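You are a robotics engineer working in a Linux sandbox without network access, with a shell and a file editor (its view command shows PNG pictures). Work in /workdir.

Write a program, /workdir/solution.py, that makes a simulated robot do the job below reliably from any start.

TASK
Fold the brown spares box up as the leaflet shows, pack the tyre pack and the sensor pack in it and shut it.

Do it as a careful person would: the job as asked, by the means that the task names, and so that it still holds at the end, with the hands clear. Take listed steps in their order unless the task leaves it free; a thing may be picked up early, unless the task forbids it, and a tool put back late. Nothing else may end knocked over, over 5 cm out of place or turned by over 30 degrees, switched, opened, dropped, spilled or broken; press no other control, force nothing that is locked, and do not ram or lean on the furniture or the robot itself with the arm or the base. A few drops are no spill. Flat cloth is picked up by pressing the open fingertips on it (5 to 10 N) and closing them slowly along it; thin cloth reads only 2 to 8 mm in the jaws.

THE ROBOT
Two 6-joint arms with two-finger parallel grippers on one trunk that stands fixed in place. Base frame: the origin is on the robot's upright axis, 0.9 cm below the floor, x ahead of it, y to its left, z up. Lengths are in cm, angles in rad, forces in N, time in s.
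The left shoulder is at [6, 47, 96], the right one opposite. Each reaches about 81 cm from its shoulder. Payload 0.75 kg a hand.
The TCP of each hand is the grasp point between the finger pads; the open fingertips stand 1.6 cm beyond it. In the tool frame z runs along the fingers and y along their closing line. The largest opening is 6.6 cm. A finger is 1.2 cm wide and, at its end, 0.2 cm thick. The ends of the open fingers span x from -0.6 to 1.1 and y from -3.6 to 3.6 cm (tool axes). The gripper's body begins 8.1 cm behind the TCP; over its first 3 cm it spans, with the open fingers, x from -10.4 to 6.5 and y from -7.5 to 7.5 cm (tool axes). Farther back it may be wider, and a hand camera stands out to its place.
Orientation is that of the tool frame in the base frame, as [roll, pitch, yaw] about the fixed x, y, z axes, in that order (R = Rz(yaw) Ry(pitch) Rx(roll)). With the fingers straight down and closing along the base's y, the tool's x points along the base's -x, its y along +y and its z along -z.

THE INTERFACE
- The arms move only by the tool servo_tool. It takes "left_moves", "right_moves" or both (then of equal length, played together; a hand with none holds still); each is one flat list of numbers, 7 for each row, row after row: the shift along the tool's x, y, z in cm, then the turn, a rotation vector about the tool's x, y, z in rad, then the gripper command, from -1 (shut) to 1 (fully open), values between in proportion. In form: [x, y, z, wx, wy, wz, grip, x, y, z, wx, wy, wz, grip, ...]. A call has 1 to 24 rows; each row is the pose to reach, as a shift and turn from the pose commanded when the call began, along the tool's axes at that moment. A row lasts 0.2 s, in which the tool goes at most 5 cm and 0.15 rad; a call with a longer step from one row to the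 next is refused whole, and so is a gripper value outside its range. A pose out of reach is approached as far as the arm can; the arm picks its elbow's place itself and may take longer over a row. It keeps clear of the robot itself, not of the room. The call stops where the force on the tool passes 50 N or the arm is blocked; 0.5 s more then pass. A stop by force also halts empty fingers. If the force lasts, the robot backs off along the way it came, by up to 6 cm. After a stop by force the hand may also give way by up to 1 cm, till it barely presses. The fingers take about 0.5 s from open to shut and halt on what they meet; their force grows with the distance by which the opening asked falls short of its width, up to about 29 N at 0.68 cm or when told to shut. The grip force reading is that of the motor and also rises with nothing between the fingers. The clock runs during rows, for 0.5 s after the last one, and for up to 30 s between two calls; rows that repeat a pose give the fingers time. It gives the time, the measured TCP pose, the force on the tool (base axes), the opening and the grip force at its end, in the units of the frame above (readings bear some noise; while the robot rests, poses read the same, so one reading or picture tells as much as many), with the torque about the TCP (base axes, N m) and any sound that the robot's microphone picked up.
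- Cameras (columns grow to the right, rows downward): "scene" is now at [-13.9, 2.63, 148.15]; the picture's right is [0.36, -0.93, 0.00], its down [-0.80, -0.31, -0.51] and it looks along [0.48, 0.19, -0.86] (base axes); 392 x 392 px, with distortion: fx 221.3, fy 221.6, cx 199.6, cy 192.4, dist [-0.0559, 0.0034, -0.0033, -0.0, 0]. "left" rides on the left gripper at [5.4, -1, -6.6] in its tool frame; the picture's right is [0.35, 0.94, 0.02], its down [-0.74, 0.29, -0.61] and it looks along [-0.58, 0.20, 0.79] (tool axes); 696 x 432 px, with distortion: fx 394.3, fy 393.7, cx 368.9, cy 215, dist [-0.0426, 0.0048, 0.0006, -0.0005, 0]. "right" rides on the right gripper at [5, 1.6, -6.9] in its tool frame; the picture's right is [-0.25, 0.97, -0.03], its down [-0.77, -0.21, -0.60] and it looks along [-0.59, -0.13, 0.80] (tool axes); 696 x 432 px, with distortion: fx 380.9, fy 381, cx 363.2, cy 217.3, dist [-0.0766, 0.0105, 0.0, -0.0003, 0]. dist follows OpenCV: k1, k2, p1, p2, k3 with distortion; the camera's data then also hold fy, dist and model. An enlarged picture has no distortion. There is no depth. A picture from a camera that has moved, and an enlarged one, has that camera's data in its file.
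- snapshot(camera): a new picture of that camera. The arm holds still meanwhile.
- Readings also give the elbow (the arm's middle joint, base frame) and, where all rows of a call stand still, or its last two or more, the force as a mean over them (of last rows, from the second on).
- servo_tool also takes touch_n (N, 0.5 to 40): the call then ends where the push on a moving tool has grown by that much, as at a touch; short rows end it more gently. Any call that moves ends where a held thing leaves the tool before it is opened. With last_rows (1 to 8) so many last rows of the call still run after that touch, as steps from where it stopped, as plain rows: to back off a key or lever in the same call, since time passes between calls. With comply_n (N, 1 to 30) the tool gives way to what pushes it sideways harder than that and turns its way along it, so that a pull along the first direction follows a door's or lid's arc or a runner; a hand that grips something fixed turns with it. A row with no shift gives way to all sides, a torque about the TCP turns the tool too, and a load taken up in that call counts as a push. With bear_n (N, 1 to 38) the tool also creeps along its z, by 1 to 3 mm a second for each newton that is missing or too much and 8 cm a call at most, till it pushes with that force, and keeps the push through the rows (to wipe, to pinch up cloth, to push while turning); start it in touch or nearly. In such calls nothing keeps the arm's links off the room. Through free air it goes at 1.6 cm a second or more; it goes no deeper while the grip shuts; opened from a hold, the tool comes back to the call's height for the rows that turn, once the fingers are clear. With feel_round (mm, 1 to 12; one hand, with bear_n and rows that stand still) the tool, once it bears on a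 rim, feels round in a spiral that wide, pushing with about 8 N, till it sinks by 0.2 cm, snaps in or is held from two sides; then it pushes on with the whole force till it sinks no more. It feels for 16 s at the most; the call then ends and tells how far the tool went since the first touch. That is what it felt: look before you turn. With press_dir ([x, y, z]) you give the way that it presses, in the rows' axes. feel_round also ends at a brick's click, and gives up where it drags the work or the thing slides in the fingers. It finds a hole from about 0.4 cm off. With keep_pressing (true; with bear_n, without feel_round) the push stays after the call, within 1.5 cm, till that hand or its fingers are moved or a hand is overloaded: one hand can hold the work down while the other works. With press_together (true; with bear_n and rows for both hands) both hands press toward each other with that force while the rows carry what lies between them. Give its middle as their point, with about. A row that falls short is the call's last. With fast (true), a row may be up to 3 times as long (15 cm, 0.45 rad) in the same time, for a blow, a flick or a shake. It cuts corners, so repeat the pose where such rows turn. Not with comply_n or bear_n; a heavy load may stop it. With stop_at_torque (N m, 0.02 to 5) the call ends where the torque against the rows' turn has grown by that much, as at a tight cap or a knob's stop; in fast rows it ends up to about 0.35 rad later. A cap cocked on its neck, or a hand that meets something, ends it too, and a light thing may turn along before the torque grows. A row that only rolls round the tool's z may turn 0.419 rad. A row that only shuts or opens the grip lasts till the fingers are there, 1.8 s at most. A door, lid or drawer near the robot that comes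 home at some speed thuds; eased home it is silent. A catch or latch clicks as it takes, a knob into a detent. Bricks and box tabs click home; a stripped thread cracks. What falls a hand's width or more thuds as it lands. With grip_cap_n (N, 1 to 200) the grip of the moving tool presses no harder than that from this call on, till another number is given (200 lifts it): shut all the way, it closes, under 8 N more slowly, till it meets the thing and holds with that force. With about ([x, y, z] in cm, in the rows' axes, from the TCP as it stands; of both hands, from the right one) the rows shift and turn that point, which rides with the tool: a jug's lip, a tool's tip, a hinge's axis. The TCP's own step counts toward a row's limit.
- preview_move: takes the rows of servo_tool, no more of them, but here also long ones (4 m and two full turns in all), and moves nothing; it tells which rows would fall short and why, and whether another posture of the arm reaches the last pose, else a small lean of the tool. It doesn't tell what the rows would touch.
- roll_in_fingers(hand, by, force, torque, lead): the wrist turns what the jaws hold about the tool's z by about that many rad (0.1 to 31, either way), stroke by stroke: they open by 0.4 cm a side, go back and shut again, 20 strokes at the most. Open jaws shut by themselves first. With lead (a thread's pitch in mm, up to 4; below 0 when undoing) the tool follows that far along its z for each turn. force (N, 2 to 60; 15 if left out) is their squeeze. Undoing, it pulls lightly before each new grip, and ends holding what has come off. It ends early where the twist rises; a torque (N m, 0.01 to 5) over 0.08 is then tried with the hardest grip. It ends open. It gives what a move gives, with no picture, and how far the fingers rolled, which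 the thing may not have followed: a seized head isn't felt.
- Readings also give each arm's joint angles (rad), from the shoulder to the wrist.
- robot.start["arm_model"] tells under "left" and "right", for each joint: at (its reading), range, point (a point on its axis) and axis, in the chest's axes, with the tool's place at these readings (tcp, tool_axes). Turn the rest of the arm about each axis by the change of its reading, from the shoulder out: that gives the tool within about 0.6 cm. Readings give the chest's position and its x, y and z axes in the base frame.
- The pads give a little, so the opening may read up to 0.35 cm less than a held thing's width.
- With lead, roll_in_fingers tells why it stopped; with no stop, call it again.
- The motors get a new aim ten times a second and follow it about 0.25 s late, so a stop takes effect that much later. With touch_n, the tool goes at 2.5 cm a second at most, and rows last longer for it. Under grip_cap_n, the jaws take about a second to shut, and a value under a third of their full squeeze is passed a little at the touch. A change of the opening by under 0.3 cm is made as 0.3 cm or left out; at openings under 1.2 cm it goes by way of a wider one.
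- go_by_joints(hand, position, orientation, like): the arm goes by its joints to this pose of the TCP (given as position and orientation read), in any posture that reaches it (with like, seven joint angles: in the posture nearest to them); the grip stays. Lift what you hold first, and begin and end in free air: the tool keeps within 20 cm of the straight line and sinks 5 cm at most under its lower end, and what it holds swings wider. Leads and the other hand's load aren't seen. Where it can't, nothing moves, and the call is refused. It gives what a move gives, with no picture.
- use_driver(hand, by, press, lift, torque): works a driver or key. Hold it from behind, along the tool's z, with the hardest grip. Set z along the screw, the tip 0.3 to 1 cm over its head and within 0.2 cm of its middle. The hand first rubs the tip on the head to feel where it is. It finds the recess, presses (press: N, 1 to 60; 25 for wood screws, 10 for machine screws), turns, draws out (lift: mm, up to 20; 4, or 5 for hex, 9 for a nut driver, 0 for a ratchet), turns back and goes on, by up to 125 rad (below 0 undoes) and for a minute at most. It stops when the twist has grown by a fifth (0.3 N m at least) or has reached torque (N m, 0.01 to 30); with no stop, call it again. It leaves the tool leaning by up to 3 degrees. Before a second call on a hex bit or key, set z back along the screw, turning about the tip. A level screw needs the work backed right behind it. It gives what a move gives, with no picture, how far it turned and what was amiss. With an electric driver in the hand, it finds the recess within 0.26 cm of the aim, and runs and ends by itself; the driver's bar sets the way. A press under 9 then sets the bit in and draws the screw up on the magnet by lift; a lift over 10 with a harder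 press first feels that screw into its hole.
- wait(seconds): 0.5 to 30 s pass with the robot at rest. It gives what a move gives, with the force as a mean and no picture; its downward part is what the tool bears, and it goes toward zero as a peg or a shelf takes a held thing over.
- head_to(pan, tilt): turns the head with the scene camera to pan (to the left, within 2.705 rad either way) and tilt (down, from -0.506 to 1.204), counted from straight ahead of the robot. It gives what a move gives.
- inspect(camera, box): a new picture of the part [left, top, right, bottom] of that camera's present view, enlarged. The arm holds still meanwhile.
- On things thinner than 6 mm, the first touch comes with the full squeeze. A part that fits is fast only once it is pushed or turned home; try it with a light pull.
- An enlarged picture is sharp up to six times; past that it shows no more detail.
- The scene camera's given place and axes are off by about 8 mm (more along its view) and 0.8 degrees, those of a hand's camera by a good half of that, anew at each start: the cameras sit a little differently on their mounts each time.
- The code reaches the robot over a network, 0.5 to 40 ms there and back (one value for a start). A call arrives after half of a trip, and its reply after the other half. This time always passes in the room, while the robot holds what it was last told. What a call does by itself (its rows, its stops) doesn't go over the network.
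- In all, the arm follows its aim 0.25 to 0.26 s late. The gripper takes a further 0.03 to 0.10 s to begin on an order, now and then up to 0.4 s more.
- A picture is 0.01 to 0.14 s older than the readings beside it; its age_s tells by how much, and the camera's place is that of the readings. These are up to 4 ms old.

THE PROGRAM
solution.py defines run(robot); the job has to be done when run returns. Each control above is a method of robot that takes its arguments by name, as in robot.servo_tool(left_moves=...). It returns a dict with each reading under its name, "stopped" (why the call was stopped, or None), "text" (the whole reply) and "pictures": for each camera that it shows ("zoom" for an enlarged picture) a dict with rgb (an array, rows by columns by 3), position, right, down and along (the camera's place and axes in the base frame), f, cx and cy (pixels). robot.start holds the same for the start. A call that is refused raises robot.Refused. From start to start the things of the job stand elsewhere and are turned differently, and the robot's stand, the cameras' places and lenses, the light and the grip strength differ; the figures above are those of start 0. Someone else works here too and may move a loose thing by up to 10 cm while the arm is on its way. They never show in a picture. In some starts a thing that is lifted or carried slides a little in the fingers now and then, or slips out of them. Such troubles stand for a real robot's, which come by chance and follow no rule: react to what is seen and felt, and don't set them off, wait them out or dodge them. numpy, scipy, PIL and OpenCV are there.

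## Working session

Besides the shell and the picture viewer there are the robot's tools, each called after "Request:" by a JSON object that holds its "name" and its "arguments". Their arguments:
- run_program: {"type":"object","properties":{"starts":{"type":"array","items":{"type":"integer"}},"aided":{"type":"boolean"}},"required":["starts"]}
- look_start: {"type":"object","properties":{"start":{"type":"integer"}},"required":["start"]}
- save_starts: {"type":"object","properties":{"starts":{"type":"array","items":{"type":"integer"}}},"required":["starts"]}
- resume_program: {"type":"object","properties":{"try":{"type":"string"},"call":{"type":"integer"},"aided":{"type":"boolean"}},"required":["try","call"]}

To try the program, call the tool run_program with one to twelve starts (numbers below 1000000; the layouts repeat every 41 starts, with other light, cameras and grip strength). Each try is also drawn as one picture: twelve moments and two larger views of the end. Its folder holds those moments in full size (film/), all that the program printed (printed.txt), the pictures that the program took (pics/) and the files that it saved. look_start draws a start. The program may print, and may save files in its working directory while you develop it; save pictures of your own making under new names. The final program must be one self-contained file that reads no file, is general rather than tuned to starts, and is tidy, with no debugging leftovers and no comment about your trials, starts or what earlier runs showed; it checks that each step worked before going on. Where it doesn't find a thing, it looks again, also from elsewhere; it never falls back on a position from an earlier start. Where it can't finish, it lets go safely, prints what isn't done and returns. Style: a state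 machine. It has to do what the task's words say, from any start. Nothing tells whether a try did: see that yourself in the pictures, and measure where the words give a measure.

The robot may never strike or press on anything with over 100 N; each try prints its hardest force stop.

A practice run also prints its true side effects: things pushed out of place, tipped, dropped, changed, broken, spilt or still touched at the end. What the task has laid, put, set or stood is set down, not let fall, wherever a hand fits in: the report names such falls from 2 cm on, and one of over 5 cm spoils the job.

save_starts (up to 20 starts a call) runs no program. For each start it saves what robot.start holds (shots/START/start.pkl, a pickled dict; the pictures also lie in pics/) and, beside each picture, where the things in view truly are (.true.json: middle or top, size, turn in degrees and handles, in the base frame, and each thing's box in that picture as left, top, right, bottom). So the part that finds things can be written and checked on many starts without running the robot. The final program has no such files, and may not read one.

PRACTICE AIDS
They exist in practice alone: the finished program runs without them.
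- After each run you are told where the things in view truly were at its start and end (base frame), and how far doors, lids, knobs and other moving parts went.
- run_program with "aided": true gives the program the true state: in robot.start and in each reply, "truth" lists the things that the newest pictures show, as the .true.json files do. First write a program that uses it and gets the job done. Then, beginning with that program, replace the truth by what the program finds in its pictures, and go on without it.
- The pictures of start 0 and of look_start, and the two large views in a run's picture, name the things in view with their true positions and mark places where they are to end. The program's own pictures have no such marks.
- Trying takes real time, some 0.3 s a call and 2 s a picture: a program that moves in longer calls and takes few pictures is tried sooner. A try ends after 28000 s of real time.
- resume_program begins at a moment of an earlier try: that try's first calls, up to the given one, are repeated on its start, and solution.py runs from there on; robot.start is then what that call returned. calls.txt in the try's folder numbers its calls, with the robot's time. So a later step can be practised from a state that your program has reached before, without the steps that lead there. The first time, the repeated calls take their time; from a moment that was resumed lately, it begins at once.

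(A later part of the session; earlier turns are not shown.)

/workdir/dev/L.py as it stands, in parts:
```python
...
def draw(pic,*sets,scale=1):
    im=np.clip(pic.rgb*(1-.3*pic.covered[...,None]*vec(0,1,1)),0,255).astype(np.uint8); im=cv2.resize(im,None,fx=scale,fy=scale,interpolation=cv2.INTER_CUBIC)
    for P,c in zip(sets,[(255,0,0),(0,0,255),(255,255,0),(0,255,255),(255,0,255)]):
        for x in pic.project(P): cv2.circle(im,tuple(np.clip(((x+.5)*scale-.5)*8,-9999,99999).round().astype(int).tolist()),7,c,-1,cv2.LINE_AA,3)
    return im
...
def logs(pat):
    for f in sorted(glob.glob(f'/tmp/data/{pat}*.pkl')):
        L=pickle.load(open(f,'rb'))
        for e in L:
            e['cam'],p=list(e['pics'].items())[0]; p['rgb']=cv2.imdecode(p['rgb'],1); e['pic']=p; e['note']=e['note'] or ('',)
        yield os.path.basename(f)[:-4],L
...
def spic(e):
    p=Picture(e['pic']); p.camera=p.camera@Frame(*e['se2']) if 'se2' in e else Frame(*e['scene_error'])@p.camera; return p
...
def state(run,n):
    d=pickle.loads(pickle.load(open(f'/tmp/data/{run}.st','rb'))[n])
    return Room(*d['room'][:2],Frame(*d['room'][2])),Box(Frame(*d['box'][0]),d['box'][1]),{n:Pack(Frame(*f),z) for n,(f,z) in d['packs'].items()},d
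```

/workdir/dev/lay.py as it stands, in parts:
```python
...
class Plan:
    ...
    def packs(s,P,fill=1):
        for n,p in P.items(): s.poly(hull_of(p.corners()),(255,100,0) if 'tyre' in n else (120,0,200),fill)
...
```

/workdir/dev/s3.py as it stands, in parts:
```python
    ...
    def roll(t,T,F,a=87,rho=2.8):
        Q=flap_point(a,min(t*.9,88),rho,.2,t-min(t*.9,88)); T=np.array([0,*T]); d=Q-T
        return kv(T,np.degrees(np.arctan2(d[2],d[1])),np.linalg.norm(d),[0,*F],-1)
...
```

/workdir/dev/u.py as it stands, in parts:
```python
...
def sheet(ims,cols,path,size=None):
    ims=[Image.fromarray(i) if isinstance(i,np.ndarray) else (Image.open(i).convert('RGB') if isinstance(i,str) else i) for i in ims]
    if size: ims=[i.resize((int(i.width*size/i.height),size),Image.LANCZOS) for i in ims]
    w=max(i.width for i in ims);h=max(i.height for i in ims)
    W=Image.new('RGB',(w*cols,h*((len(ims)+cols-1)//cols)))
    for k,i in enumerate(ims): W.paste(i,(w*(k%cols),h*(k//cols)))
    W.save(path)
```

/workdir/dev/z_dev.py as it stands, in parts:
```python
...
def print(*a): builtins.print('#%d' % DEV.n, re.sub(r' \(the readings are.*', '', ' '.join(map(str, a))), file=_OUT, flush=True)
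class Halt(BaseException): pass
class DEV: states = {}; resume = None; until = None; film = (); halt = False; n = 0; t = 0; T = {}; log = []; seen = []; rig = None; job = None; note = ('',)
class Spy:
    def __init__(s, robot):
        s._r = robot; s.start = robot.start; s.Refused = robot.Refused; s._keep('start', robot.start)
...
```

Request:
{"name": "run_program", "arguments": {"starts": [69,70,110,111,137,174,84,59], "aided": true}}

```text
start 69: the program ran to its end; ended at 1472 s after 796 calls; force stops 0; side effects: none; picture: runs/161_start69/film.png
truly, at the start (base frame, cm): brown spares box middle [29.6, 6.2, 73.6], turned 24.0 degrees; tyre pack middle [32.1, -24.0, 74.4], turned 92.0 degrees; brown spares box inside top [29.5, 6.4, 73.8], turned 24.0 degrees; sensor pack middle [35.5, -35.8, 74.4], turned -83.0 degrees; brown spares box front wall middle [34.2, -4.1, 73.6], turned to -0.0 degrees (shut 90.0, open 0.0); brown spares box wall top middle [35.4, -6.9, 73.6], turned to -0.0 degrees (shut 90.0, open 0.0); brown spares box right front ear middle [44.5, 0.5, 73.6], turned to -0.0 degrees (shut 90.0, open 0.0); brown spares box right side middle [39.9, 10.8, 73.6], turned to -0.0 degrees (shut 90.0, open 0.0); brown spares box inner wall middle [36.6, -9.6, 73.6], turned to -0.0 degrees (shut 90.0, open 0.0); spares box leaflet middle [57.8, 10.7, 86.7], turned -88.0 degrees; brown spares box left front ear middle [23.8, -8.7, 73.6], turned to -0.0 degrees (shut 90.0, open 0.0); brown spares box left side middle [19.2, 1.6, 73.6], turned to 0.0 degrees (shut 90.0, open 0.0); brown spares box back wall middle [25.0, 16.6, 73.6], turned to -0.0 degrees (shut 90.0, open 0.0); brown spares box right back ear middle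 [35.4, 21.1, 73.6], turned to 0.0 degrees (shut 90.0, open 0.0); brown spares box lid middle [20.6, 26.4, 73.6], turned to -0.0 degrees (shut 90.0, open 0.0); brown spares box right lid wing middle [29.9, 30.9, 73.6], turned to 0.0 degrees (shut 90.0, open 0.0)
truly, at the end (base frame, cm): brown spares box middle [34.4, -11.6, 73.6], turned 5.0 degrees; brown spares box inside top [34.4, -11.5, 73.8], turned 5.0 degrees; brown spares box wall top middle [35.1, -20.0, 78.9], turned to 88.1 degrees (shut 90.0, open 0.0); brown spares box inner wall middle [35.1, -19.6, 76.3], turned to 91.1 degrees (shut 90.0, open 0.0); brown spares box lid flap middle [35.1, -19.1, 76.6], turned to 87.0 degrees (shut 90.0, open 0.0); brown spares box lid middle [34.3, -10.9, 78.9], turned to 92.8 degrees (shut 90.0, open 0.0); brown spares box left side middle [25.7, -12.4, 76.3], turned to 89.5 degrees (shut 90.0, open 0.0); brown spares box left lid wing middle [26.2, -12.0, 76.8], turned to 90.9 degrees (shut 90.0, open 0.0)
truly, parts that move: brown spares box front wall turns from 90 (shut) to 0 (open) degrees: -0 at the start, -0 to 91.5 on the way, 89.5 at the end; brown spares box wall top turns from 90 (shut) to 0 (open) degrees: -0 at the start, -0 to 98.1 on the way, 88.1 at the end; brown spares box right front ear turns from 90 (shut) to 0 (open) degrees: -0 at the start, -27.9 to 141.2 on the way, 89.6 at the end; brown spares box right side turns from 90 (shut) to 0 (open) degrees: -0 at the start, -0 to 146.8 on the way, 90.2 at the end; brown spares box inner wall turns from 90 (shut) to 0 (open) degrees: -0 at the start, -0 to 109.4 on the way, 91.1 at the end; brown spares box left front ear turns from 90 (shut) to 0 (open) degrees: -0 at the start, -26.9 to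 146 on the way, 89.6 at the end; brown spares box left side turns from 90 (shut) to 0 (open) degrees: 0 at the start, 0 to 145.9 on the way, 89.5 at the end; brown spares box back wall turns from 90 (shut) to 0 (open) degrees: -0 at the start, -3.2 to 90.5 on the way, 87.7 at the end

start 70: the program ran to its end; ended at 1379 s after 811 calls; force stops 0; side effects: none; picture: runs/161_start70/film.png
truly, at the start (base frame, cm): brown spares box middle [35.0, 19.4, 74.4], turned 40.0 degrees; tyre pack middle [42.0, -10.8, 75.1], turned 130.0 degrees; brown spares box inside top [34.9, 19.5, 74.5], turned 40.0 degrees; sensor pack middle [53.7, -2.1, 75.1], turned -39.0 degrees; brown spares box left front ear middle [33.7, 3.5, 74.4], turned to -0.0 degrees (shut 90.0, open 0.0); brown spares box right side middle [43.6, 26.7, 74.4], turned to -0.0 degrees (shut 90.0, open 0.0); brown spares box right back ear middle [36.3, 35.3, 74.4], turned to 0.0 degrees (shut 90.0, open 0.0); brown spares box right front ear middle [50.9, 18.2, 74.4], turned to -0.0 degrees (shut 90.0, open 0.0); brown spares box inner wall middle [46.2, 6.3, 74.4], turned to -0.0 degrees (shut 90.0, open 0.0); brown spares box back wall middle [27.6, 28.0, 74.4], turned to -0.0 degrees (shut 90.0, open 0.0); brown spares box wall top middle [44.3, 8.5, 74.4], turned to -0.0 degrees (shut 90.0, open 0.0); brown spares box front wall middle [42.3, 10.8, 74.4], turned to -0.0 degrees (shut 90.0, open 0.0); spares box leaflet middle [49.4, 55.4, 87.5], turned -42.0 degrees; brown spares box left side middle [26.4, 12.0, 74.4], turned to -0.0 degrees (shut 90.0, open 0.0); brown spares box right lid wing middle [28.2, 43.1, 74.4], turned to 0.0 degrees (shut 90.0, open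 0.0); brown spares box lid middle [20.6, 36.2, 74.4], turned to 0.0 degrees (shut 90.0, open 0.0)
truly, at the end (base frame, cm): brown spares box middle [43.3, -10.4, 74.5], turned 10.0 degrees; tyre pack middle [50.5, -24.9, 75.1], turned -155.0 degrees; brown spares box inside top [43.3, -10.2, 74.6], turned 10.0 degrees; sensor pack middle [61.6, -15.8, 75.1], turned 54.0 degrees; spares box leaflet middle [49.4, 55.4, 87.5], turned -42.0 degrees; brown spares box lid flap middle [37.5, 21.5, 76.0], turned to 1.0 degrees (shut 90.0, open 0.0); brown spares box left front ear middle [39.2, -19.6, 77.1], turned to 89.6 degrees (shut 90.0, open 0.0); brown spares box wall top middle [44.8, -18.6, 79.7], turned to 87.3 degrees (shut 90.0, open 0.0); brown spares box front wall middle [44.9, -18.9, 77.0], turned to 89.5 degrees (shut 90.0, open 0.0); brown spares box inner wall middle [44.8, -18.2, 77.1], turned to 92.0 degrees (shut 90.0, open 0.0); brown spares box right front ear middle [50.5, -17.6, 77.1], turned to 89.6 degrees (shut 90.0, open 0.0); brown spares box left side middle [34.8, -12.0, 77.1], turned to 89.2 degrees (shut 90.0, open 0.0)
truly, parts that move: brown spares box left front ear turns from 90 (shut) to 0 (open) degrees: -0 at the start, -27.3 to 147 on the way, 89.6 at the end; brown spares box right side turns from 90 (shut) to 0 (open) degrees: -0 at the start, -0 to 140.8 on the way, 89.2 at the end; brown spares box right back ear turns from 90 (shut) to 0 (open) degrees: 0 at the start, -12.8 to 149.2 on the way, 87.3 at the end; brown spares box right front ear turns from 90 (shut) to 0 (open) degrees: -0 at the start, -12.8 to 143.1 on the way, 89.6 at the end; brown spares box inner wall turns from 90 (shut) to 0 (open) degrees: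 -0 at the start, -0 to 114.3 on the way, 92 at the end; brown spares box back wall turns from 90 (shut) to 0 (open) degrees: -0 at the start, -3.4 to 4.7 on the way, -2.3 at the end; brown spares box wall top turns from 90 (shut) to 0 (open) degrees: -0 at the start, -0.1 to 99 on the way, 87.3 at the end; brown spares box front wall turns from 90 (shut) to 0 (open) degrees: -0 at the start, -0 to 91.9 on the way, 89.5 at the end

start 110: the program ran to its end; ended at 1364 s after 732 calls; force stops 0; side effects: none; picture: runs/161_start110/film.png
truly, at the start (base frame, cm): brown spares box middle [29.6, 6.2, 73.6], turned 24.0 degrees; tyre pack middle [32.1, -24.0, 74.4], turned 92.0 degrees; brown spares box inside top [29.5, 6.4, 73.8], turned 24.0 degrees; sensor pack middle [35.5, -35.8, 74.4], turned -83.0 degrees; brown spares box front wall middle [34.2, -4.1, 73.6], turned to -0.0 degrees (shut 90.0, open 0.0); brown spares box wall top middle [35.4, -6.9, 73.6], turned to -0.0 degrees (shut 90.0, open 0.0); brown spares box left side middle [19.2, 1.6, 73.6], turned to 0.0 degrees (shut 90.0, open 0.0); brown spares box left front ear middle [23.8, -8.7, 73.6], turned to -0.0 degrees (shut 90.0, open 0.0); brown spares box inner wall middle [36.6, -9.6, 73.6], turned to -0.0 degrees (shut 90.0, open 0.0); brown spares box right side middle [39.9, 10.8, 73.6], turned to -0.0 degrees (shut 90.0, open 0.0); brown spares box right front ear middle [44.5, 0.5, 73.6], turned to -0.0 degrees (shut 90.0, open 0.0); brown spares box back wall middle [25.0, 16.6, 73.6], turned to -0.0 degrees (shut 90.0, open 0.0); brown spares box right back ear middle [35.4, 21.1, 73.6], turned to 0.0 degrees (shut 90.0, open 0.0); spares box leaflet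 middle [57.8, 10.7, 86.7], turned -88.0 degrees; brown spares box lid middle [20.6, 26.4, 73.6], turned to -0.0 degrees (shut 90.0, open 0.0); brown spares box right lid wing middle [29.9, 30.9, 73.6], turned to 0.0 degrees (shut 90.0, open 0.0)
truly, at the end (base frame, cm): brown spares box middle [34.3, -6.3, 73.6], turned 6.0 degrees; tyre pack middle [31.2, -6.5, 74.7], turned 93.0 degrees; brown spares box inside top [34.3, -6.1, 73.8], turned 6.0 degrees; brown spares box wall top middle [35.2, -14.6, 78.9], turned to 87.8 degrees (shut 90.0, open 0.0); brown spares box front wall middle [35.2, -14.9, 76.3], turned to 89.5 degrees (shut 90.0, open 0.0); brown spares box inner wall middle [35.1, -14.2, 76.3], turned to 91.4 degrees (shut 90.0, open 0.0); brown spares box lid flap middle [35.1, -13.8, 76.7], turned to 87.6 degrees (shut 90.0, open 0.0)
truly, parts that move: brown spares box front wall turns from 90 (shut) to 0 (open) degrees: -0 at the start, -0 to 91.6 on the way, 89.5 at the end; brown spares box wall top turns from 90 (shut) to 0 (open) degrees: -0 at the start, -0 to 99.2 on the way, 87.8 at the end; brown spares box left side turns from 90 (shut) to 0 (open) degrees: 0 at the start, 0 to 144.4 on the way, 89.2 at the end; brown spares box left front ear turns from 90 (shut) to 0 (open) degrees: -0 at the start, -22.8 to 147.2 on the way, 89.6 at the end; brown spares box inner wall turns from 90 (shut) to 0 (open) degrees: -0 at the start, -0 to 108.5 on the way, 91.4 at the end; brown spares box right side turns from 90 (shut) to 0 (open) degrees: -0 at the start, -0 to 146.2 on the way, 89.6 at the end; brown spares box right front ear turns from 90 (shut) to 0 (open) degrees: -0 at the start, -27.7 to 139.1 on the way, 89.6 at the end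; brown spares box back wall turns from 90 (shut) to 0 (open) degrees: -0 at the start, -3 to 90.6 on the way, 87.8 at the end

start 111: the program ran to its end; ended at 1381 s after 1012 calls; force stops 0; side effects: none; picture: runs/161_start111/film.png
truly, at the start (base frame, cm): brown spares box middle [35.0, 19.4, 74.4], turned 40.0 degrees; tyre pack middle [42.0, -10.8, 75.1], turned 130.0 degrees; brown spares box inside top [34.9, 19.5, 74.5], turned 40.0 degrees; sensor pack middle [53.7, -2.1, 75.1], turned -39.0 degrees; brown spares box left side middle [26.4, 12.0, 74.4], turned to -0.0 degrees (shut 90.0, open 0.0); brown spares box back wall middle [27.6, 28.0, 74.4], turned to -0.0 degrees (shut 90.0, open 0.0); brown spares box left front ear middle [33.7, 3.5, 74.4], turned to -0.0 degrees (shut 90.0, open 0.0); brown spares box front wall middle [42.3, 10.8, 74.4], turned to -0.0 degrees (shut 90.0, open 0.0); brown spares box right side middle [43.6, 26.7, 74.4], turned to -0.0 degrees (shut 90.0, open 0.0); brown spares box wall top middle [44.3, 8.5, 74.4], turned to -0.0 degrees (shut 90.0, open 0.0); brown spares box right back ear middle [36.3, 35.3, 74.4], turned to 0.0 degrees (shut 90.0, open 0.0); brown spares box inner wall middle [46.2, 6.2, 74.4], turned to -0.0 degrees (shut 90.0, open 0.0); brown spares box lid middle [20.6, 36.2, 74.4], turned to 0.0 degrees (shut 90.0, open 0.0); brown spares box right front ear middle [50.9, 18.1, 74.4], turned to -0.0 degrees (shut 90.0, open 0.0); brown spares box right lid wing middle [28.2, 43.1, 74.4], turned to 0.0 degrees (shut 90.0, open 0.0); brown spares box lid flap middle [13.9, 44.1, 74.4], turned to 0.0 degrees (shut 90.0, open 0.0)
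truly, at the end (base frame, cm): brown spares box middle [41.9, -3.4, 74.5], turned 12.0 degrees; tyre pack middle [55.1, -23.4, 76.9], turned 14.0 degrees; brown spares box inside top [41.9, -3.2, 74.6], turned 12.0 degrees; sensor pack middle [61.3, -15.8, 75.1], turned -155.0 degrees; spares box leaflet middle [49.4, 55.4, 87.5], turned -42.0 degrees; brown spares box lid flap middle [35.2, 27.9, 78.4], turned to 0.8 degrees (shut 90.0, open 0.0); brown spares box right lid wing middle [45.0, 19.6, 78.2], turned to 100.8 degrees (shut 90.0, open 0.0); brown spares box lid middle [37.3, 18.1, 76.2], turned to 14.4 degrees (shut 90.0, open 0.0); brown spares box left lid wing middle [27.3, 16.2, 76.6], turned to 11.7 degrees (shut 90.0, open 0.0); brown spares box left front ear middle [38.0, -12.7, 77.1], turned to 89.6 degrees (shut 90.0, open 0.0)
truly, parts that move: brown spares box left side turns from 90 (shut) to 0 (open) degrees: -0 at the start, -0 to 144.5 on the way, 89.2 at the end; brown spares box back wall turns from 90 (shut) to 0 (open) degrees: -0 at the start, -3 to 5.2 on the way, -2.3 at the end; brown spares box left front ear turns from 90 (shut) to 0 (open) degrees: -0 at the start, -23.2 to 148.9 on the way, 89.6 at the end; brown spares box front wall turns from 90 (shut) to 0 (open) degrees: -0 at the start, -0.3 to 91.6 on the way, 89.5 at the end; brown spares box right side turns from 90 (shut) to 0 (open) degrees: -0 at the start, -0 to 144.3 on the way, 89.2 at the end; brown spares box wall top turns from 90 (shut) to 0 (open) degrees: -0 at the start, -0.8 to 97.7 on the way, 89.1 at the end; brown spares box right back ear turns from 90 (shut) to 0 (open) degrees: 0 at the start, -22.5 to 162.3 on the way, 97.1 at the end; brown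 spares box inner wall turns from 90 (shut) to 0 (open) degrees: -0 at the start, -0.6 to 109.5 on the way, 90.1 at the end

start 137: the program ran to its end; ended at 1476 s after 829 calls; force stops 0; side effects: none; picture: runs/161_start137/film.png
truly, at the start (base frame, cm): brown spares box middle [35.5, 11.8, 73.5], turned -8.0 degrees; tyre pack middle [54.0, -3.7, 74.2], turned 147.0 degrees; brown spares box inside top [35.6, 11.9, 73.6], turned -8.0 degrees; sensor pack middle [29.5, -18.6, 74.2], turned -178.0 degrees; brown spares box left side middle [24.3, 13.4, 73.5], turned to -0.0 degrees (shut 90.0, open 0.0); brown spares box back wall middle [37.1, 23.0, 73.5], turned to -0.0 degrees (shut 90.0, open 0.0); brown spares box front wall middle [34.0, 0.6, 73.5], turned to -0.0 degrees (shut 90.0, open 0.0); brown spares box inner wall middle [33.1, -5.3, 73.5], turned to -0.0 degrees (shut 90.0, open 0.0); brown spares box left back ear middle [25.9, 24.5, 73.5], turned to 0.0 degrees (shut 90.0, open 0.0); brown spares box right side middle [46.8, 10.2, 73.5], turned to -0.0 degrees (shut 90.0, open 0.0); brown spares box left front ear middle [22.8, 2.2, 73.5], turned to -0.0 degrees (shut 90.0, open 0.0); brown spares box wall top middle [33.6, -2.4, 73.5], turned to -0.0 degrees (shut 90.0, open 0.0); brown spares box right back ear middle [48.3, 21.3, 73.5], turned to 0.0 degrees (shut 90.0, open 0.0); brown spares box right front ear middle [45.2, -0.9, 73.5], turned to -0.0 degrees (shut 90.0, open 0.0); brown spares box lid middle [38.6, 33.7, 73.5], turned to 0.0 degrees (shut 90.0, open 0.0); brown spares box left lid wing middle [28.5, 35.5, 73.5], turned to 0.0 degrees (shut 90.0, open 0.0)
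truly, at the end (base frame, cm): brown spares box middle [35.5, -12.7, 73.5], turned 5.0 degrees; brown spares box wall top middle [36.2, -21.0, 78.8], turned to 87.1 degrees (shut 90.0, open 0.0); brown spares box inner wall middle [36.1, -20.7, 76.2], turned to 92.2 degrees (shut 90.0, open 0.0); brown spares box lid flap middle [36.1, -20.2, 76.3], turned to 86.7 degrees (shut 90.0, open 0.0); brown spares box lid middle [35.4, -12.0, 78.7], turned to 93.1 degrees (shut 90.0, open 0.0); brown spares box left side middle [26.9, -13.4, 76.1], turned to 89.9 degrees (shut 90.0, open 0.0); brown spares box left lid wing middle [27.3, -13.0, 76.6], turned to 91.1 degrees (shut 90.0, open 0.0)
truly, parts that move: brown spares box left side turns from 90 (shut) to 0 (open) degrees: -0 at the start, -0 to 149.9 on the way, 89.9 at the end; brown spares box back wall turns from 90 (shut) to 0 (open) degrees: -0 at the start, -3.1 to 90.5 on the way, 87.7 at the end; brown spares box front wall turns from 90 (shut) to 0 (open) degrees: -0 at the start, -0.3 to 91 on the way, 89.5 at the end; brown spares box inner wall turns from 90 (shut) to 0 (open) degrees: -0 at the start, -0 to 110.6 on the way, 92.2 at the end; brown spares box left back ear turns from 90 (shut) to 0 (open) degrees: 0 at the start, -41.2 to 156.4 on the way, 89.9 at the end; brown spares box right side turns from 90 (shut) to 0 (open) degrees: -0 at the start, -0 to 140.7 on the way, 90.4 at the end; brown spares box left front ear turns from 90 (shut) to 0 (open) degrees: -0 at the start, -41.3 to 148.2 on the way, 89.6 at the end; brown spares box wall top turns from 90 (shut) to 0 (open) degrees: -0 at the start, -0 to 98.4 on the way, 87.1 at the end

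start 174: the program ran to its end; ended at 1346 s after 722 calls; force stops 0; side effects: none; picture: runs/161_start174/film.png
truly, at the start (base frame, cm): brown spares box middle [27.5, 10.9, 73.6], turned 4.0 degrees; tyre pack middle [39.8, -25.6, 74.3], turned -67.0 degrees; brown spares box inside top [27.5, 11.1, 73.7], turned 4.0 degrees; sensor pack middle [52.7, -5.4, 74.4], turned 99.0 degrees; brown spares box right side middle [38.8, 11.8, 73.6], turned to -0.0 degrees (shut 90.0, open 0.0); brown spares box back wall middle [26.7, 22.2, 73.6], turned to -0.0 degrees (shut 90.0, open 0.0); brown spares box right back ear middle [37.9, 23.0, 73.6], turned to 0.0 degrees (shut 90.0, open 0.0); brown spares box front wall middle [28.4, -0.4, 73.6], turned to -0.0 degrees (shut 90.0, open 0.0); brown spares box right front ear middle [39.6, 0.5, 73.6], turned to -0.0 degrees (shut 90.0, open 0.0); brown spares box wall top middle [28.6, -3.4, 73.6], turned to -0.0 degrees (shut 90.0, open 0.0); brown spares box lid middle [25.9, 33.0, 73.6], turned to 0.0 degrees (shut 90.0, open 0.0); brown spares box inner wall middle [28.8, -6.3, 73.6], turned to -0.0 degrees (shut 90.0, open 0.0); brown spares box right lid wing middle [36.1, 34.1, 73.6], turned to 0.0 degrees (shut 90.0, open 0.0); spares box leaflet middle [59.6, 25.7, 86.7], turned -85.0 degrees; brown spares box lid flap middle [25.1, 43.3, 73.6], turned to 0.0 degrees (shut 90.0, open 0.0)
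truly, at the end (base frame, cm): brown spares box middle [35.2, -6.6, 73.6], turned 6.0 degrees; brown spares box inside top [35.2, -6.4, 73.7], turned 6.0 degrees; sensor pack middle [38.2, -6.4, 74.7], turned 96.0 degrees; spares box leaflet middle [59.6, 25.7, 86.7], turned -85.0 degrees; brown spares box wall top middle [36.0, -14.9, 78.9], turned to 85.8 degrees (shut 90.0, open 0.0); brown spares box front wall middle [36.1, -15.2, 76.2], turned to 89.5 degrees (shut 90.0, open 0.0); brown spares box inner wall middle [36.0, -14.5, 76.3], turned to 93.4 degrees (shut 90.0, open 0.0); brown spares box lid flap middle [36.0, -14.1, 76.6], turned to 87.3 degrees (shut 90.0, open 0.0); brown spares box right front ear middle [41.8, -14.3, 76.2], turned to 89.6 degrees (shut 90.0, open 0.0)
truly, parts that move: brown spares box right side turns from 90 (shut) to 0 (open) degrees: -0 at the start, -0 to 141.4 on the way, 89.3 at the end; brown spares box back wall turns from 90 (shut) to 0 (open) degrees: -0 at the start, -3.1 to 90.5 on the way, 87.7 at the end; brown spares box right back ear turns from 90 (shut) to 0 (open) degrees: 0 at the start, -14.1 to 153.7 on the way, 89.5 at the end; brown spares box front wall turns from 90 (shut) to 0 (open) degrees: -0 at the start, -0 to 91.9 on the way, 89.5 at the end; brown spares box right front ear turns from 90 (shut) to 0 (open) degrees: -0 at the start, -14.1 to 139.2 on the way, 89.6 at the end; brown spares box wall top turns from 90 (shut) to 0 (open) degrees: -0 at the start, -0.2 to 98.9 on the way, 85.8 at the end; brown spares box lid turns from 90 (shut) to 0 (open) degrees: 0 at the start, 0 to 92.4 on the way, 92.4 at the end; brown spares box inner wall turns from 90 (shut) to 0 (open) degrees: -0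 at the start, -0.1 to 112.8 on the way, 93.4 at the end

start 84: the program ran to its end; ended at 528 s after 367 calls; force stops 0; side effects: none; picture: runs/161_start84/film.png
truly, at the start (base frame, cm): brown spares box middle [30.7, 18.8, 75.0], turned 6.0 degrees; tyre pack middle [48.1, -8.4, 75.7], turned 109.0 degrees; brown spares box inside top [30.7, 18.9, 75.2], turned 6.0 degrees; sensor pack middle [36.5, -4.9, 75.8], turned 66.0 degrees; brown spares box back wall middle [29.6, 30.0, 75.0], turned to -0.0 degrees (shut 90.0, open 0.0); brown spares box right back ear middle [40.8, 31.1, 75.0], turned to 0.0 degrees (shut 90.0, open 0.0); brown spares box right side middle [42.0, 19.9, 75.0], turned to -0.0 degrees (shut 90.0, open 0.0); brown spares box lid middle [28.4, 40.8, 75.0], turned to 0.0 degrees (shut 90.0, open 0.0); brown spares box right lid wing middle [38.6, 42.2, 75.0], turned to 0.0 degrees (shut 90.0, open 0.0); spares box leaflet middle [60.7, 25.9, 88.1], turned -86.0 degrees; brown spares box inner wall middle [32.5, 1.6, 75.0], turned to -0.0 degrees (shut 90.0, open 0.0); brown spares box left side middle [19.5, 17.6, 75.0], turned to -0.0 degrees (shut 90.0, open 0.0); brown spares box wall top middle [32.2, 4.5, 75.0], turned to -0.0 degrees (shut 90.0, open 0.0); brown spares box front wall middle [31.9, 7.5, 75.0], turned to -0.0 degrees (shut 90.0, open 0.0); brown spares box right front ear middle [43.1, 8.7, 75.0], turned to -0.0 degrees (shut 90.0, open 0.0); brown spares box left front ear middle [20.7, 6.4, 75.0], turned to -0.0 degrees (shut 90.0, open 0.0)
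truly, at the end (base frame, cm): brown spares box middle [40.2, 3.3, 75.1], turned 7.0 degrees; tyre pack middle [62.3, -13.3, 75.7], turned 41.0 degrees; brown spares box inside top [40.2, 3.4, 75.2], turned 7.0 degrees; sensor pack middle [62.3, -24.7, 75.8], turned 22.0 degrees; brown spares box lid flap middle [36.3, 33.3, 83.7], turned to 1.3 degrees (shut 90.0, open 0.0); brown spares box lid middle [37.5, 24.3, 78.8], turned to 28.4 degrees (shut 90.0, open 0.0); brown spares box left lid wing middle [27.3, 23.2, 79.0], turned to 1.4 degrees (shut 90.0, open 0.0); brown spares box right lid wing middle [47.6, 25.7, 79.4], turned to 13.1 degrees (shut 90.0, open 0.0); spares box leaflet middle [60.7, 25.9, 88.1], turned -86.0 degrees; brown spares box back wall middle [38.8, 14.5, 75.1], turned to -0.7 degrees (shut 90.0, open 0.0); brown spares box left back ear middle [27.6, 13.0, 75.5], turned to 1.3 degrees (shut 90.0, open 0.0)
truly, parts that move: brown spares box back wall turns from 90 (shut) to 0 (open) degrees: -0 at the start, -9.4 to 5.7 on the way, -0.7 at the end; brown spares box right back ear turns from 90 (shut) to 0 (open) degrees: 0 at the start, 0 to 0.8 on the way, 0.8 at the end; brown spares box right side turns from 90 (shut) to 0 (open) degrees: -0 at the start, -0 to 54.2 on the way, 28.6 at the end; brown spares box lid turns from 90 (shut) to 0 (open) degrees: 0 at the start, 0 to 67.8 on the way, 28.4 at the end; brown spares box right lid wing turns from 90 (shut) to 0 (open) degrees: 0 at the start, 0 to 28.8 on the way, 13.1 at the end; brown spares box inner wall turns from 90 (shut) to 0 (open) degrees: -0 at the start, -0 to -0 on the way, -0 at the end; brown spares box left side turns from 90 (shut) to 0 (open) degrees: -0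 at the start, -0 to 23.5 on the way, 5.9 at the end; brown spares box wall top turns from 90 (shut) to 0 (open) degrees: -0 at the start, -0 to -0 on the way, -0 at the end

start 59: the program ran to its end; ended at 1188 s after 629 calls; force stops 0; side effects: none; picture: runs/161_start59/film.png
truly, at the start (base frame, cm): brown spares box middle [39.9, 3.3, 74.7], turned 6.0 degrees; tyre pack middle [34.4, -36.0, 75.5], turned -93.0 degrees; brown spares box inside top [39.8, 3.5, 74.9], turned 6.0 degrees; sensor pack middle [40.4, -24.4, 75.4], turned 104.0 degrees; brown spares box inner wall middle [41.6, -13.8, 74.7], turned to -0.0 degrees (shut 90.0, open 0.0); brown spares box left side middle [28.6, 2.2, 74.7], turned to 0.0 degrees (shut 90.0, open 0.0); brown spares box wall top middle [41.3, -10.9, 74.7], turned to -0.0 degrees (shut 90.0, open 0.0); brown spares box left back ear middle [27.5, 13.4, 74.7], turned to 0.0 degrees (shut 90.0, open 0.0); brown spares box front wall middle [41.0, -7.9, 74.7], turned to -0.0 degrees (shut 90.0, open 0.0); brown spares box left front ear middle [29.8, -9.0, 74.7], turned to -0.0 degrees (shut 90.0, open 0.0); brown spares box back wall middle [38.7, 14.6, 74.7], turned to -0.0 degrees (shut 90.0, open 0.0); brown spares box right front ear middle [52.2, -6.7, 74.7], turned to -0.0 degrees (shut 90.0, open 0.0); brown spares box left lid wing middle [27.4, 24.7, 74.7], turned to 0.0 degrees (shut 90.0, open 0.0); brown spares box right side middle [51.1, 4.5, 74.7], turned to -0.0 degrees (shut 90.0, open 0.0); brown spares box lid middle [37.6, 25.4, 74.7], turned to 0.0 degrees (shut 90.0, open 0.0); brown spares box right back ear middle [50.0, 15.7, 74.7], turned to 0.0 degrees (shut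 90.0, open 0.0)
truly, at the end (base frame, cm): brown spares box middle [40.4, -9.1, 74.7], turned 0.0 degrees; brown spares box wall top middle [40.5, -17.5, 80.0], turned to 87.4 degrees (shut 90.0, open 0.0); brown spares box front wall middle [40.5, -17.8, 77.4], turned to 89.5 degrees (shut 90.0, open 0.0); brown spares box inner wall middle [40.5, -17.1, 77.4], turned to 91.8 degrees (shut 90.0, open 0.0); brown spares box lid flap middle [40.5, -16.6, 77.8], turned to 87.8 degrees (shut 90.0, open 0.0)
truly, parts that move: brown spares box inner wall turns from 90 (shut) to 0 (open) degrees: -0 at the start, -0.1 to 111.4 on the way, 91.8 at the end; brown spares box left side turns from 90 (shut) to 0 (open) degrees: 0 at the start, 0 to 146.6 on the way, 89.3 at the end; brown spares box wall top turns from 90 (shut) to 0 (open) degrees: -0 at the start, -0.2 to 98.9 on the way, 87.4 at the end; brown spares box left back ear turns from 90 (shut) to 0 (open) degrees: 0 at the start, -27.9 to 157.5 on the way, 90.2 at the end; brown spares box front wall turns from 90 (shut) to 0 (open) degrees: -0 at the start, -0 to 91.9 on the way, 89.5 at the end; brown spares box left front ear turns from 90 (shut) to 0 (open) degrees: -0 at the start, -27.9 to 149.2 on the way, 89.6 at the end; brown spares box back wall turns from 90 (shut) to 0 (open) degrees: -0 at the start, -2.4 to 90.5 on the way, 88.1 at the end; brown spares box right front ear turns from 90 (shut) to 0 (open) degrees: -0 at the start, -13.9 to 139.9 on the way, 89.6 at the end
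```

```bash
cd /workdir; dev/z 161; cat dev/o; grep -v "The box" /tmp/sim_all.txt
```

```text
161_start110 {#25 one view is left out: the left hand has no clear way} cs ct sh sh sh ct6- lid sh fsl sh nsl sh fs sh ns sh nbe fbe nfe ffe fwl front roll !click,click lock fw nbe sh nw sh lid bwl flap bw pt ps shut {#732 The box is folded, packed and shut.} NF {#732 sim 1362 real 1364 cpu 149}
161_start111 ct cs cs sh sh sh ct5- ct ct sh sh sh sh sh sh sh sh sh sh ct sh lid sh fsl sh nsl sh fs ns nbe fbe nfe ffe fwl sh front roll !click,click lock nbe fw sh {#1012 Stopped, because "shift" was tried too often. Not done: lid, far wing lift, far wing, near wing, back wa} {#1012 sim 1381 real 1402 cpu 160}
161_start137 cs ct ct sh ct6- sh ct6- lid fsl sh nsl cs sh fs sh ns nbe fbe nfe ffe fwl front roll !click,click lock fw nbe sh nw {#657 refused right [-0.15 -0.34  2.13  0.08  1.32 -0.07] [ 0.9   0.85  1.03 -2.79 -0.78  2.68]} nw sh lid bwl flap bw pt ps shut {#829 The box is folded, packed and shut.} NF {#829 sim 1474 real 1482 cpu 176}
161_start174 ct cs {#103 clear: the sensor pack has moved} cs sh sh ct5- lid fsl sh nsl sh fs ns nbe fbe nfe ffe fwl front roll !click,click lock fw nbe sh nw nw sh lid bwl flap bw {#667 refused left [ 0.1  -0.21  2.41 -2.22 -1.04  1.2 ] [-0.11 -0.32  2.13 -0.03  1.33 -0.11]} pt ps shut {#722 The box is folded, packed and shut.} NF {#722 sim 1343 real 1347 cpu 148}
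161_start59 cs sh ct3- lid fsl nsl fs ns nbe fbe nfe ffe fwl front ct roll !click,click lock nbe fw nw lid bwl flap bw pt ps {#588 pack: the sensor pack has moved} ps shut {#629 The box is folded, packed and shut.} NF {#629 sim 1186 real 1184 cpu 126}
161_start69 {#22 one view is left out: the left hand has no clear way} {#22 one view is left out: the left hand has no clear way} cs ct sh sh sh ct6- {#213 one view is left out: the right hand has no clear way} lid sh sh lid sh fsl sh nsl {#351 fold: the hands have no room for the next step} nsl {#355 fold: the hands have no room for the next step} nsl {#359 fold: the hands have no room for the next step} nsl {#363 fold: the hands have no room for the next step} nsl !#370MSG"righthandoutofreach,approachedas sh fs sh ns nbe fbe sh nfe ffe fwl front roll !click,click lock nbe fw sh nw sh lid bwl flap bw pt ps shut {#796 The box is folded, packed and shut.} NF {#796 sim 1470 real 1491 cpu 173}
161_start70 {#18 one view is left out: the left hand has no clear way} ct cs cs sh sh ct5- ct sh lid sh sh fsl sh sh nsl sh fs ns nbe fbe nfe ffe fwl sh front sh roll roll !click,click lock fw nbe sh nw ct ct ct ct ct {#741 clear: the tyre pack has moved} ct ct ct ct ct ct {#811 Stopped, because "clear" was tried too often. Not done: lid, back wall lift, flap, back wall, shut, tyre } {#811 sim 1378 real 1375 cpu 168}
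161_start84 ct cs sh sh ct6- sh {#227 shift: the hands have no room for the next step} sh {#230 shift: the hands have no room for the next step} sh {#233 shift: the hands have no room for the next step} sh {#236 shift: the hands have no room for the next step} sh {#239 shift: the hands have no room for the next step} sh {#242 shift: the hands have no room for the next step} sh {#245 shift: the hands have no room for the next step} sh {#248 shift: the hands have no room for the next step} sh {#251 shift: the hands have no room for the next step} sh {#254 shift: the hands have no room for the next step} lid sh fsl sh nsl {#321 fold: the hands have no room for the next step} nsl {#324 fold: the hands have no room for the next step} nsl {#327 fold: the hands have no room for the next step} nsl {#330 fold: the hands have no room for the next step} nsl !#336MSG"righthandoutofreach,approachedas sh nsl !#364MSG"righthandoutofreach,approachedas {#365 fold: the box has moved} !#366MSG"righthandoutofreach,approachedas {#367 Stopped, because "recover" was tried too often. Not done: near side lift, far side, near side, near back } {#367 sim 528 real 657 cpu 120}
#!/bin/bash
# o [n] [lines]: print out.txt of the last n runs, and keep their logs in /tmp/data
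mkdir -p /tmp/data
for r in $(ls -d /workdir/runs/* | tail -${1:-1}); do b=$(basename $r); echo "== $b"; [ -f $r/log.pkl ] && mv $r/log.pkl /tmp/data/$b.pkl; [ -f $r/states.pkl ] && mv $r/states.pkl /tmp/data/$b.st; cut -c1-220 $r/out.txt | head -${2:-70}; done
2 1 146s M(51,-3) CAL - Ct Rs Cs [35 -6 0]rt CAL l [38 -10 12] [38 -10 12] [38 -10 12] fsl [39 -12 0] Rt [39 -2 12] ns [39 -8 0] nw [35 -4 0] l P P
10 0 57s CAL Ct Cs [38 -12 12]rt [38 -12 12]rt Ct [40 -18 18]rt CAL l [40 -16 6] nsl [39 -10 12] fs [40 -10 12] ns [40 -10 12] nbe [40 -8 0] nw [35 -4 6] l P P
10 1 69s M(47,-28) CAL - Cs [35 -18 6]rt Ct [40 -16 18]rt Cs [40 -18 18]rt CAL l [40 -14 6] nsl [39 -10 12] fs [40 -10 12] ns [39 -8 0] nw [35 -6 6] l P P
```

```bash
cd /workdir && dev/o 8 0 >/dev/null; cut -c1-230 runs/161_start84/out.txt | head -90; pgrep -f sim.py
```

```text
#81 cal [-0.44 -0.26  0.3  -0.11]
#81 leaflet [51. 25.] 4
#86 at 30.4 18.5 6 > clear t[47. -9.]
#101 > clear s[36. -5.]
#116 > shift 35 -6 0
#133 at 35.0 -1.0 -1 > shift 38 -16 12
#150 at 38.3 -17.1 10 > calibrate t[ 62. -14.]
#224 cal [-0.47 -0.05  0.23 -0.27]
#224 leaflet [51. 25.] 4
#227 > shift 36 4 12
#227 shift: the hands have no room for the next step
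#230 > shift 36 4 12
#230 shift: the hands have no room for the next step
#233 > shift 36 4 12
#233 shift: the hands have no room for the next step
#236 > shift 36 4 12
#236 shift: the hands have no room for the next step
#239 > shift 36 4 12
#239 shift: the hands have no room for the next step
#242 > shift 36 4 12
#242 shift: the hands have no room for the next step
#245 > shift 36 4 12
#245 shift: the hands have no room for the next step
#248 > shift 36 4 12
#248 shift: the hands have no room for the next step
#251 > shift 36 4 12
#251 shift: the hands have no room for the next step
#254 > shift 36 4 12
#254 shift: the hands have no room for the next step
#257 > lid
#277 FL=4 LID=29 at 38.7 -17.8 9 > shift 36 4 12
#290 at 36.3 3.9 11 > far side lift
#309 fS=32 fW=17(13) at 36.3 4.1 13 > shift 36 6 -6
#321 at 36.4 5.9 -5 > near side lift
#321 fold: the hands have no room for the next step
#324 > near side lift
#324 fold: the hands have no room for the next step
#327 fS=27 nW=-7(0) > near side lift
#327 fold: the hands have no room for the next step
#330 > near side lift
#330 fold: the hands have no room for the next step
#333 > near side lift
#336   MSG ["right hand out of reach, approached as far as the arm can: row 2 (row 2: the arm would meet the robot's body; short by 0.7 cm and 0.0 rad)"]
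#351 nS=4(10) nW=-11(1) LID=24(28) at 38.0 5.8 -3 > shift 38 6 -6
#361 at 37.5 6.0 -6 > near side lift
#364   MSG ["right hand out of reach, approached as far as the arm can: row 6 (row 6: the arm would meet the robot's body; short by 1.7 cm and 0.035 rad)"]
#365 fold: the box has moved
#366   MSG ["right hand out of reach, approached as far as the arm can: row 1 (row 1: the arm would meet the robot's body; short by 0.9 cm and 0.017 rad)"]
#367 Stopped, because "recover" was tried too often. Not done: near side lift, far side, near side, near back ear, far back ear, near front ear, far front ear, near side trim, far side trim, front wall lift, front, roll, lock, far
#367 sim 528 real 657 cpu 120
23031
23042
23043
```

```bash
cd /workdir && sed -n 30,80p dev/L.py; cat dev/x2.py; cat dev/z_dev.py
```

```text
    rig=Rig(types.SimpleNamespace(start=r,snapshot=lambda **k:r,Refused=KeyError))
    if cal:
        for h,a in rig.arms.items(): a.zero_errors,a.camera_error=e['cal'][h]
    return rig
def spic(e):
    p=Picture(e['pic']); p.camera=p.camera@Frame(*e['se2']) if 'se2' in e else Frame(*e['scene_error'])@p.camera; return p
def ebox(e): return Box(Frame.level(*e['box'][0],e['box'][1]),e['box'][2])
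def state(run,n):
    d=pickle.loads(pickle.load(open(f'/tmp/data/{run}.st','rb'))[n])
    return Room(*d['room'][:2],Frame(*d['room'][2])),Box(Frame(*d['box'][0]),d['box'][1]),{n:Pack(Frame(*f),z) for n,(f,z) in d['packs'].items()},d

def _more(s,r):
    DEV.note=('extra',); b=s.box
    for n in DEV.ex:
        if tname(n) not in DEV.seen and 'ear' not in n or n==s.fold_name: s.rig.look_at(b.frames[n](PANELS[n].outline),5)
_wrap(Job,'see_box',before=lambda s:setattr(DEV,'ex',list(s.expected)),after=_more)

# ======== development wrapper ========
import builtins, pickle, time, traceback
np.set_printoptions(precision=2, suppress=True, linewidth=170)
_OUT = open('out.txt', 'w')
def print(*a): builtins.print('#%d' % DEV.n, re.sub(r' \(the readings are.*', '', ' '.join(map(str, a))), file=_OUT, flush=True)
class Halt(BaseException): pass
class DEV: states = {}; resume = None; until = None; film = (); halt = False; n = 0; t = 0; T = {}; log = []; seen = []; rig = None; job = None; note = ('',)
class Spy:
    def __init__(s, robot):
        s._r = robot; s.start = robot.start; s.Refused = robot.Refused; s._keep('start', robot.start)
    def _keep(s, name, r):
        DEV.t = r.get('t', DEV.t)
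        for t in r.get('truth', []): DEV.T[t['name']] = t
        DEV.seen = [t['name'] for t in r.get('truth', [])]
        x = [l for l in r['text'].split('\n') if l and not l.startswith(('t:', 'left_', 'right_', 'chest', 'head', 'truth', 'left joints', 'right joints'))]
        x = [l for l in x if 'held thing' not in l and not l.startswith(('stops so far', 'stopped in'))]
        if x and not r['pictures']: print('  MSG', str(x)[:200])
        if r['pictures'] and name != 'start':
            pics = {}
            for c, p in r['pictures'].items():
                pics[c] = dict(p); pics[c]['rgb'] = cv2.imencode('.png', np.asarray(p['rgb'], np.uint8))[1]
            rig = DEV.rig; job = DEV.job
            DEV.log.append(dict(n=DEV.n, pics=pics, T=dict(DEV.T), seen=DEV.seen, note=DEV.note,
                readings={k: v for k, v in rig.readings.items() if k not in ('pictures', 'truth', 'arm_model')},
                se2=(rig.scene_error.p, rig.scene_error.R), cc=dict(rig.card_colours), cal={h: (a.zero_errors, a.camera_error) for h, a in rig.arms.items()},
                box=job and job.box and (job.box.place.p, job.box.place.yaw, dict(job.box.angles))))
    def __getattr__(s, name):
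        def f(**k):
            DEV.n += 1
            try: r = getattr(s._r, name)(**k)
            except s.Refused:
                if 'like' in k: print('refused', k['hand'], DEV.rig.arms[k['hand']].read_joints, np.delete(k['like'], 2))
                raise
            s._keep(name, r); return r
        return f
_init = Rig.__init__
def _i(s, robot): DEV.rig = s; _init(s, robot)
Rig.__init__ = _i
def true_place():
    t = DEV.T['brown spares box']; c = vec(*t['centre'][:2]); a = []
    for n, (u, v) in (('lid flap', (0, 30.2)), ('left lid wing', (-8.2, 22.08)), ('right lid wing', (8.2, 22.08)), ('lid', (0, 13.95))):
        x = DEV.T.get('brown spares box ' + n)
        if x and x['name'] in DEV.seen and abs(x['pivot'][2] - t['centre'][2]) < .3: a.append((bearing(vec(*x['pivot'][:2]) - c) - bearing((u, v)), v * v))
    yaw = np.average([x[0] for x in a], weights=[x[1] for x in a]) if a else t['yaw']
    return Frame.level(*c, (t['centre'][2] + sum(t['foot_top_z'])) / 3 - .15, float(np.clip(yaw, t['yaw'] - .5, t['yaw'] + .5)))
SHORT = {'near side': 'nS', 'far side': 'fS', 'near back ear': 'nB', 'far back ear': 'fB', 'near front ear': 'nF', 'far front ear': 'fF', 'front wall': 'FW', 'wall top': 'WT', 'inner wall': 'IW', 'near wing': 'nW', 'far wing': 'fW', 'flap': 'FL', 'back wall': 'BW', 'lid': 'LID'}
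def tname(n): return 'brown spares box ' + n.replace('near', 'left').replace('far', 'right').replace('wing', 'lid wing').replace('flap', 'lid flap')
def true_angles(): return {n: DEV.T[tname(n)]['now'] for n in SHORT if tname(n) in DEV.T}
_run = globals().get('run')
def run(robot):
    t0 = time.time()
    try: (globals().get('main') or _run)(Spy(robot))
    except Halt: pass
    except Exception: print(traceback.format_exc(limit=-4)[-900:])
    print('sim %.0f real %.0f cpu %.0f' % (DEV.t, time.time() - t0, time.process_time()))
    pickle.dump(DEV.log, open('log.pkl', 'wb')); pickle.dump(DEV.states, open('states.pkl', 'wb'))

def _wrap(cls, name, before=None, after=None):
    f = getattr(cls, name)
    def g(s, *a, **k):
        if before: before(s)
        r = f(s, *a, **k)
        if after: after(s, r)
        return r
    g.__name__ = name; setattr(cls, name, g)
DEV.last = {}; DEV.off = None; DEV.place = None
def _cal(s, r):
    if s.planner and DEV.T:
        DEV.off = s.box.place @ true_place().inverse(); print('cal', true_place().change_to(s.box.place)[[0, 1, 2, 5]])
    if s.planner: print('leaflet', s.rig.room.leaflet.p[:2].round(), round(s.rig.room.leaflet.yaw))
def _dec(s, r):
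    T = true_angles() if DEV.T else {}; o = []
    for n, k in SHORT.items():
        a = s.box.angles[n]; t = T.get(n, a); l = DEV.last.get(n, (0, 0))
        if abs(a - l[0]) > 4 or abs(t - l[1]) > 4: DEV.last[n] = (a, t); o.append('%s=%.0f' % (k, a) + ('(%.0f)' % t if abs(a - t) > 3.5 else ''))
    p = s.box.place
    if DEV.place is None or p.distance(DEV.place) > .5: o.append('at %.1f %.1f %.0f' % (*p.p[:2], p.yaw))
    DEV.place = p
    if DEV.off:
        e = (DEV.off @ true_place()).change_to(p)[[0, 1, 5]]
        if abs(e[:2]).max() > .35 or abs(e[2]) > 1: o.append('ERR%s' % e)
    nm = r and r.__name__
    print(*o, '>', {'fold': s.fold_name, 'shift': s.goal and 'shift %.0f %.0f %.0f' % (*s.goal.p[:2], s.goal.yaw)}.get(nm) or '%s %s' % (nm, s.pack_name in s.packs and (s.pack_name[0] + str(s.packs[s.pack_name].place.p[:2].round()))))
_wrap(Job, '__init__', after=lambda s, r: setattr(DEV, 'job', s))
_wrap(Job, 'calibrate', after=_cal); _wrap(Job, 'decide', after=_dec)
for _n in ('survey', 'calibrate', 'see_box', 'see_packs', 'check_box_unmoved', 'check_pack_unmoved'):
    _wrap(Job, _n, before=lambda s, n=_n: setattr(DEV, 'note', (n, s.fold_name, s.pack_name, dict(s.expected))))


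def _f(f): return f and (f.p, f.R)
def save_state(s):
    r = s.rig
    DEV.states[DEV.n] = pickle.dumps(dict(arms={h: (a.zero_errors, a.camera_error) for h, a in r.arms.items()}, se2=_f(r.scene_error), cc=r.card_colours, pan=s.pan,
        room=(r.room.height, r.room.table, _f(r.room.leaflet)), box=(_f(s.box.place), s.box.angles), clicks=r.clicks, locked=s.locked,
        packs={n: (_f(p.place), p.size) for n, p in s.packs.items()}, tries=dict(s.tries), off=_f(DEV.off), T=DEV.T,
        creasing={n: vars(c) for n, c in s.creasing.items()}))
def load_state(s):
    d = pickle.loads(DEV.resume); r = s.rig; DEV.resume = None
    for h, a in r.arms.items(): a.zero_errors, a.camera_error = d['arms'][h]
    s.pan = d.get('pan', .15); r.card_colours = d.get('cc', dict(scene=(.31, -.35), left=(.25, -.35), right=(.1, -.35))); r.room = Room(*d['room'][:2], Frame(*d['room'][2])); s.box = Box(Frame(*d['box'][0]), d['box'][1])
    r.clicks = d['clicks']; s.locked = d['locked']; s.packs = {n: Pack(Frame(*f), z) for n, (f, z) in d['packs'].items()}
    DEV.off = d['off'] and Frame(*d['off']); DEV.T = {**d['T'], **DEV.T}
    c = r.look_around().camera; r.scene_error = Frame(*d['se2']) if 'se2' in d else c.inverse() @ Frame(*d['se']) @ c; r.overview.camera @= r.scene_error
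    if getattr(DEV, 'keep', 0): s.tries.update(d['tries'])
    s.planner = Planner(r.room); s.calibrated_at = s.box.place
    return s.look
_survey = Job.survey
def survey(s): return load_state(s) if DEV.resume else _survey(s)
Job.survey = survey
def _until(s, r):
    if DEV.until and DEV.until(s): raise Halt
_wrap(Job, 'decide', before=save_state, after=_until)
def shot(s, tag='', box=None):
    DEV.note = ('film', tag); j = DEV.job
    s.look_at(j.box.place(np.array(DEV.view or [[-12, -17, 0], [12, 14, 7]], float)), 0)
    T = true_angles(); o = []
    for n, k in SHORT.items():
        if n in T and abs(T[n] - DEV.shown.get(n, j.box.angles[n])) > 1.5: DEV.shown[n] = T[n]; o.append('%s=%.0f' % (k, T[n]))
    if DEV.off:
        e = j.box.place.change_to(DEV.off @ true_place())[[0, 1, 5]]
        if abs(e - DEV.shown.get('e', 0)).max() > .35: o.append('moved%s' % e.round(1)); DEV.shown['e'] = e
    for h, a in s.arms.items():
        if a.key and not s.is_parked(h) and h[0] in tag:
            o.append('%s d%s F%s' % (h[0], ((s.tips(h).p - a.key.p) @ j.box.place.R).round(1), (vec(*s.readings[h + '_force']) @ j.box.place.R).round().astype(int)) + (' w%.1f' % s.tips(h).opening) * (h == 'right'))
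    print('   ', *o)
DEV.view = None; DEV.shown = {}; DEV.rows = 24
_follow = Rig.follow
def follow(s, step):
    global ROWS_PER_CALL
    on = DEV.job.planner and (DEV.state in DEV.film or DEV.state == 'fold' and DEV.job.fold_name in DEV.film)
    if not on: return _follow(s, step)
    ROWS_PER_CALL = DEV.rows; c = s.call
    def call(name, **k):
        r = c(name, **k)
        if name == 'servo_tool' and (DEV.only is None or DEV.only in step.paths) and min(DEV.job.box.place.local(s.tips(h).p)[2] for h in step.paths) < DEV.below: shot(s, ''.join(h[0] for h in step.paths))
        return r
    s.call = call
    try: _follow(s, step)
    finally: del s.call; ROWS_PER_CALL = 24
Rig.follow = follow; DEV.only = None; DEV.below = 8
_ct = Job.count_try
def count_try(s, state):
    DEV.state = state; DEV.shown = {}
    if state == 'recover' and DEV.halt: shot(s.rig, 'lr'); raise Halt
    _ct(s, state)
Job.count_try = count_try
```

```bash
cd /workdir && cat > /tmp/t.py <<'E'
import sys; sys.path.insert(0,'dev')
from why import *
ims=[]; Plan.S=4.9
for run,ns in (('161_start84',(86,227)),):
  for n in ns:
    room,box,P,d=state(run,n); print(room.table.round(1).tolist())
    pl=Plan(room,n); pl.box(box); pl.packs(P); ims.append(pl.im)
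for name,L in logs('161_start84'):
    for e in L:
        if e['cam']=='scene' and e['n'] in range(78,83) or e['cam']=='scene' and e['n'] in range(221,226):
            room=state('161_start84',86 if e['n']<100 else 227)[0]; T=np.c_[room.table,np.full(len(room.table),room.height)]
            im=draw(spic(e),np.concatenate([np.linspace(a,b,30) for a,b in zip(T,np.roll(T,1,0))]),scale=2)[60:452,100:712]; ims.append(im)
sheet(ims,2,'/tmp/a.png')
E
python3 /tmp/t.py
```

```text
[[89.0, -23.0], [89.5, -3.5], [71.5, 71.5], [63.0, 88.0], [53.0, 90.5], [23.0, 83.5], [22.5, -26.0], [25.5, -35.5], [31.5, -37.0]]
[[89.5, -22.5], [89.5, -4.5], [72.0, 70.5], [63.0, 88.0], [53.0, 90.5], [23.0, 83.5], [23.0, 10.5], [54.5, -31.0]]
```

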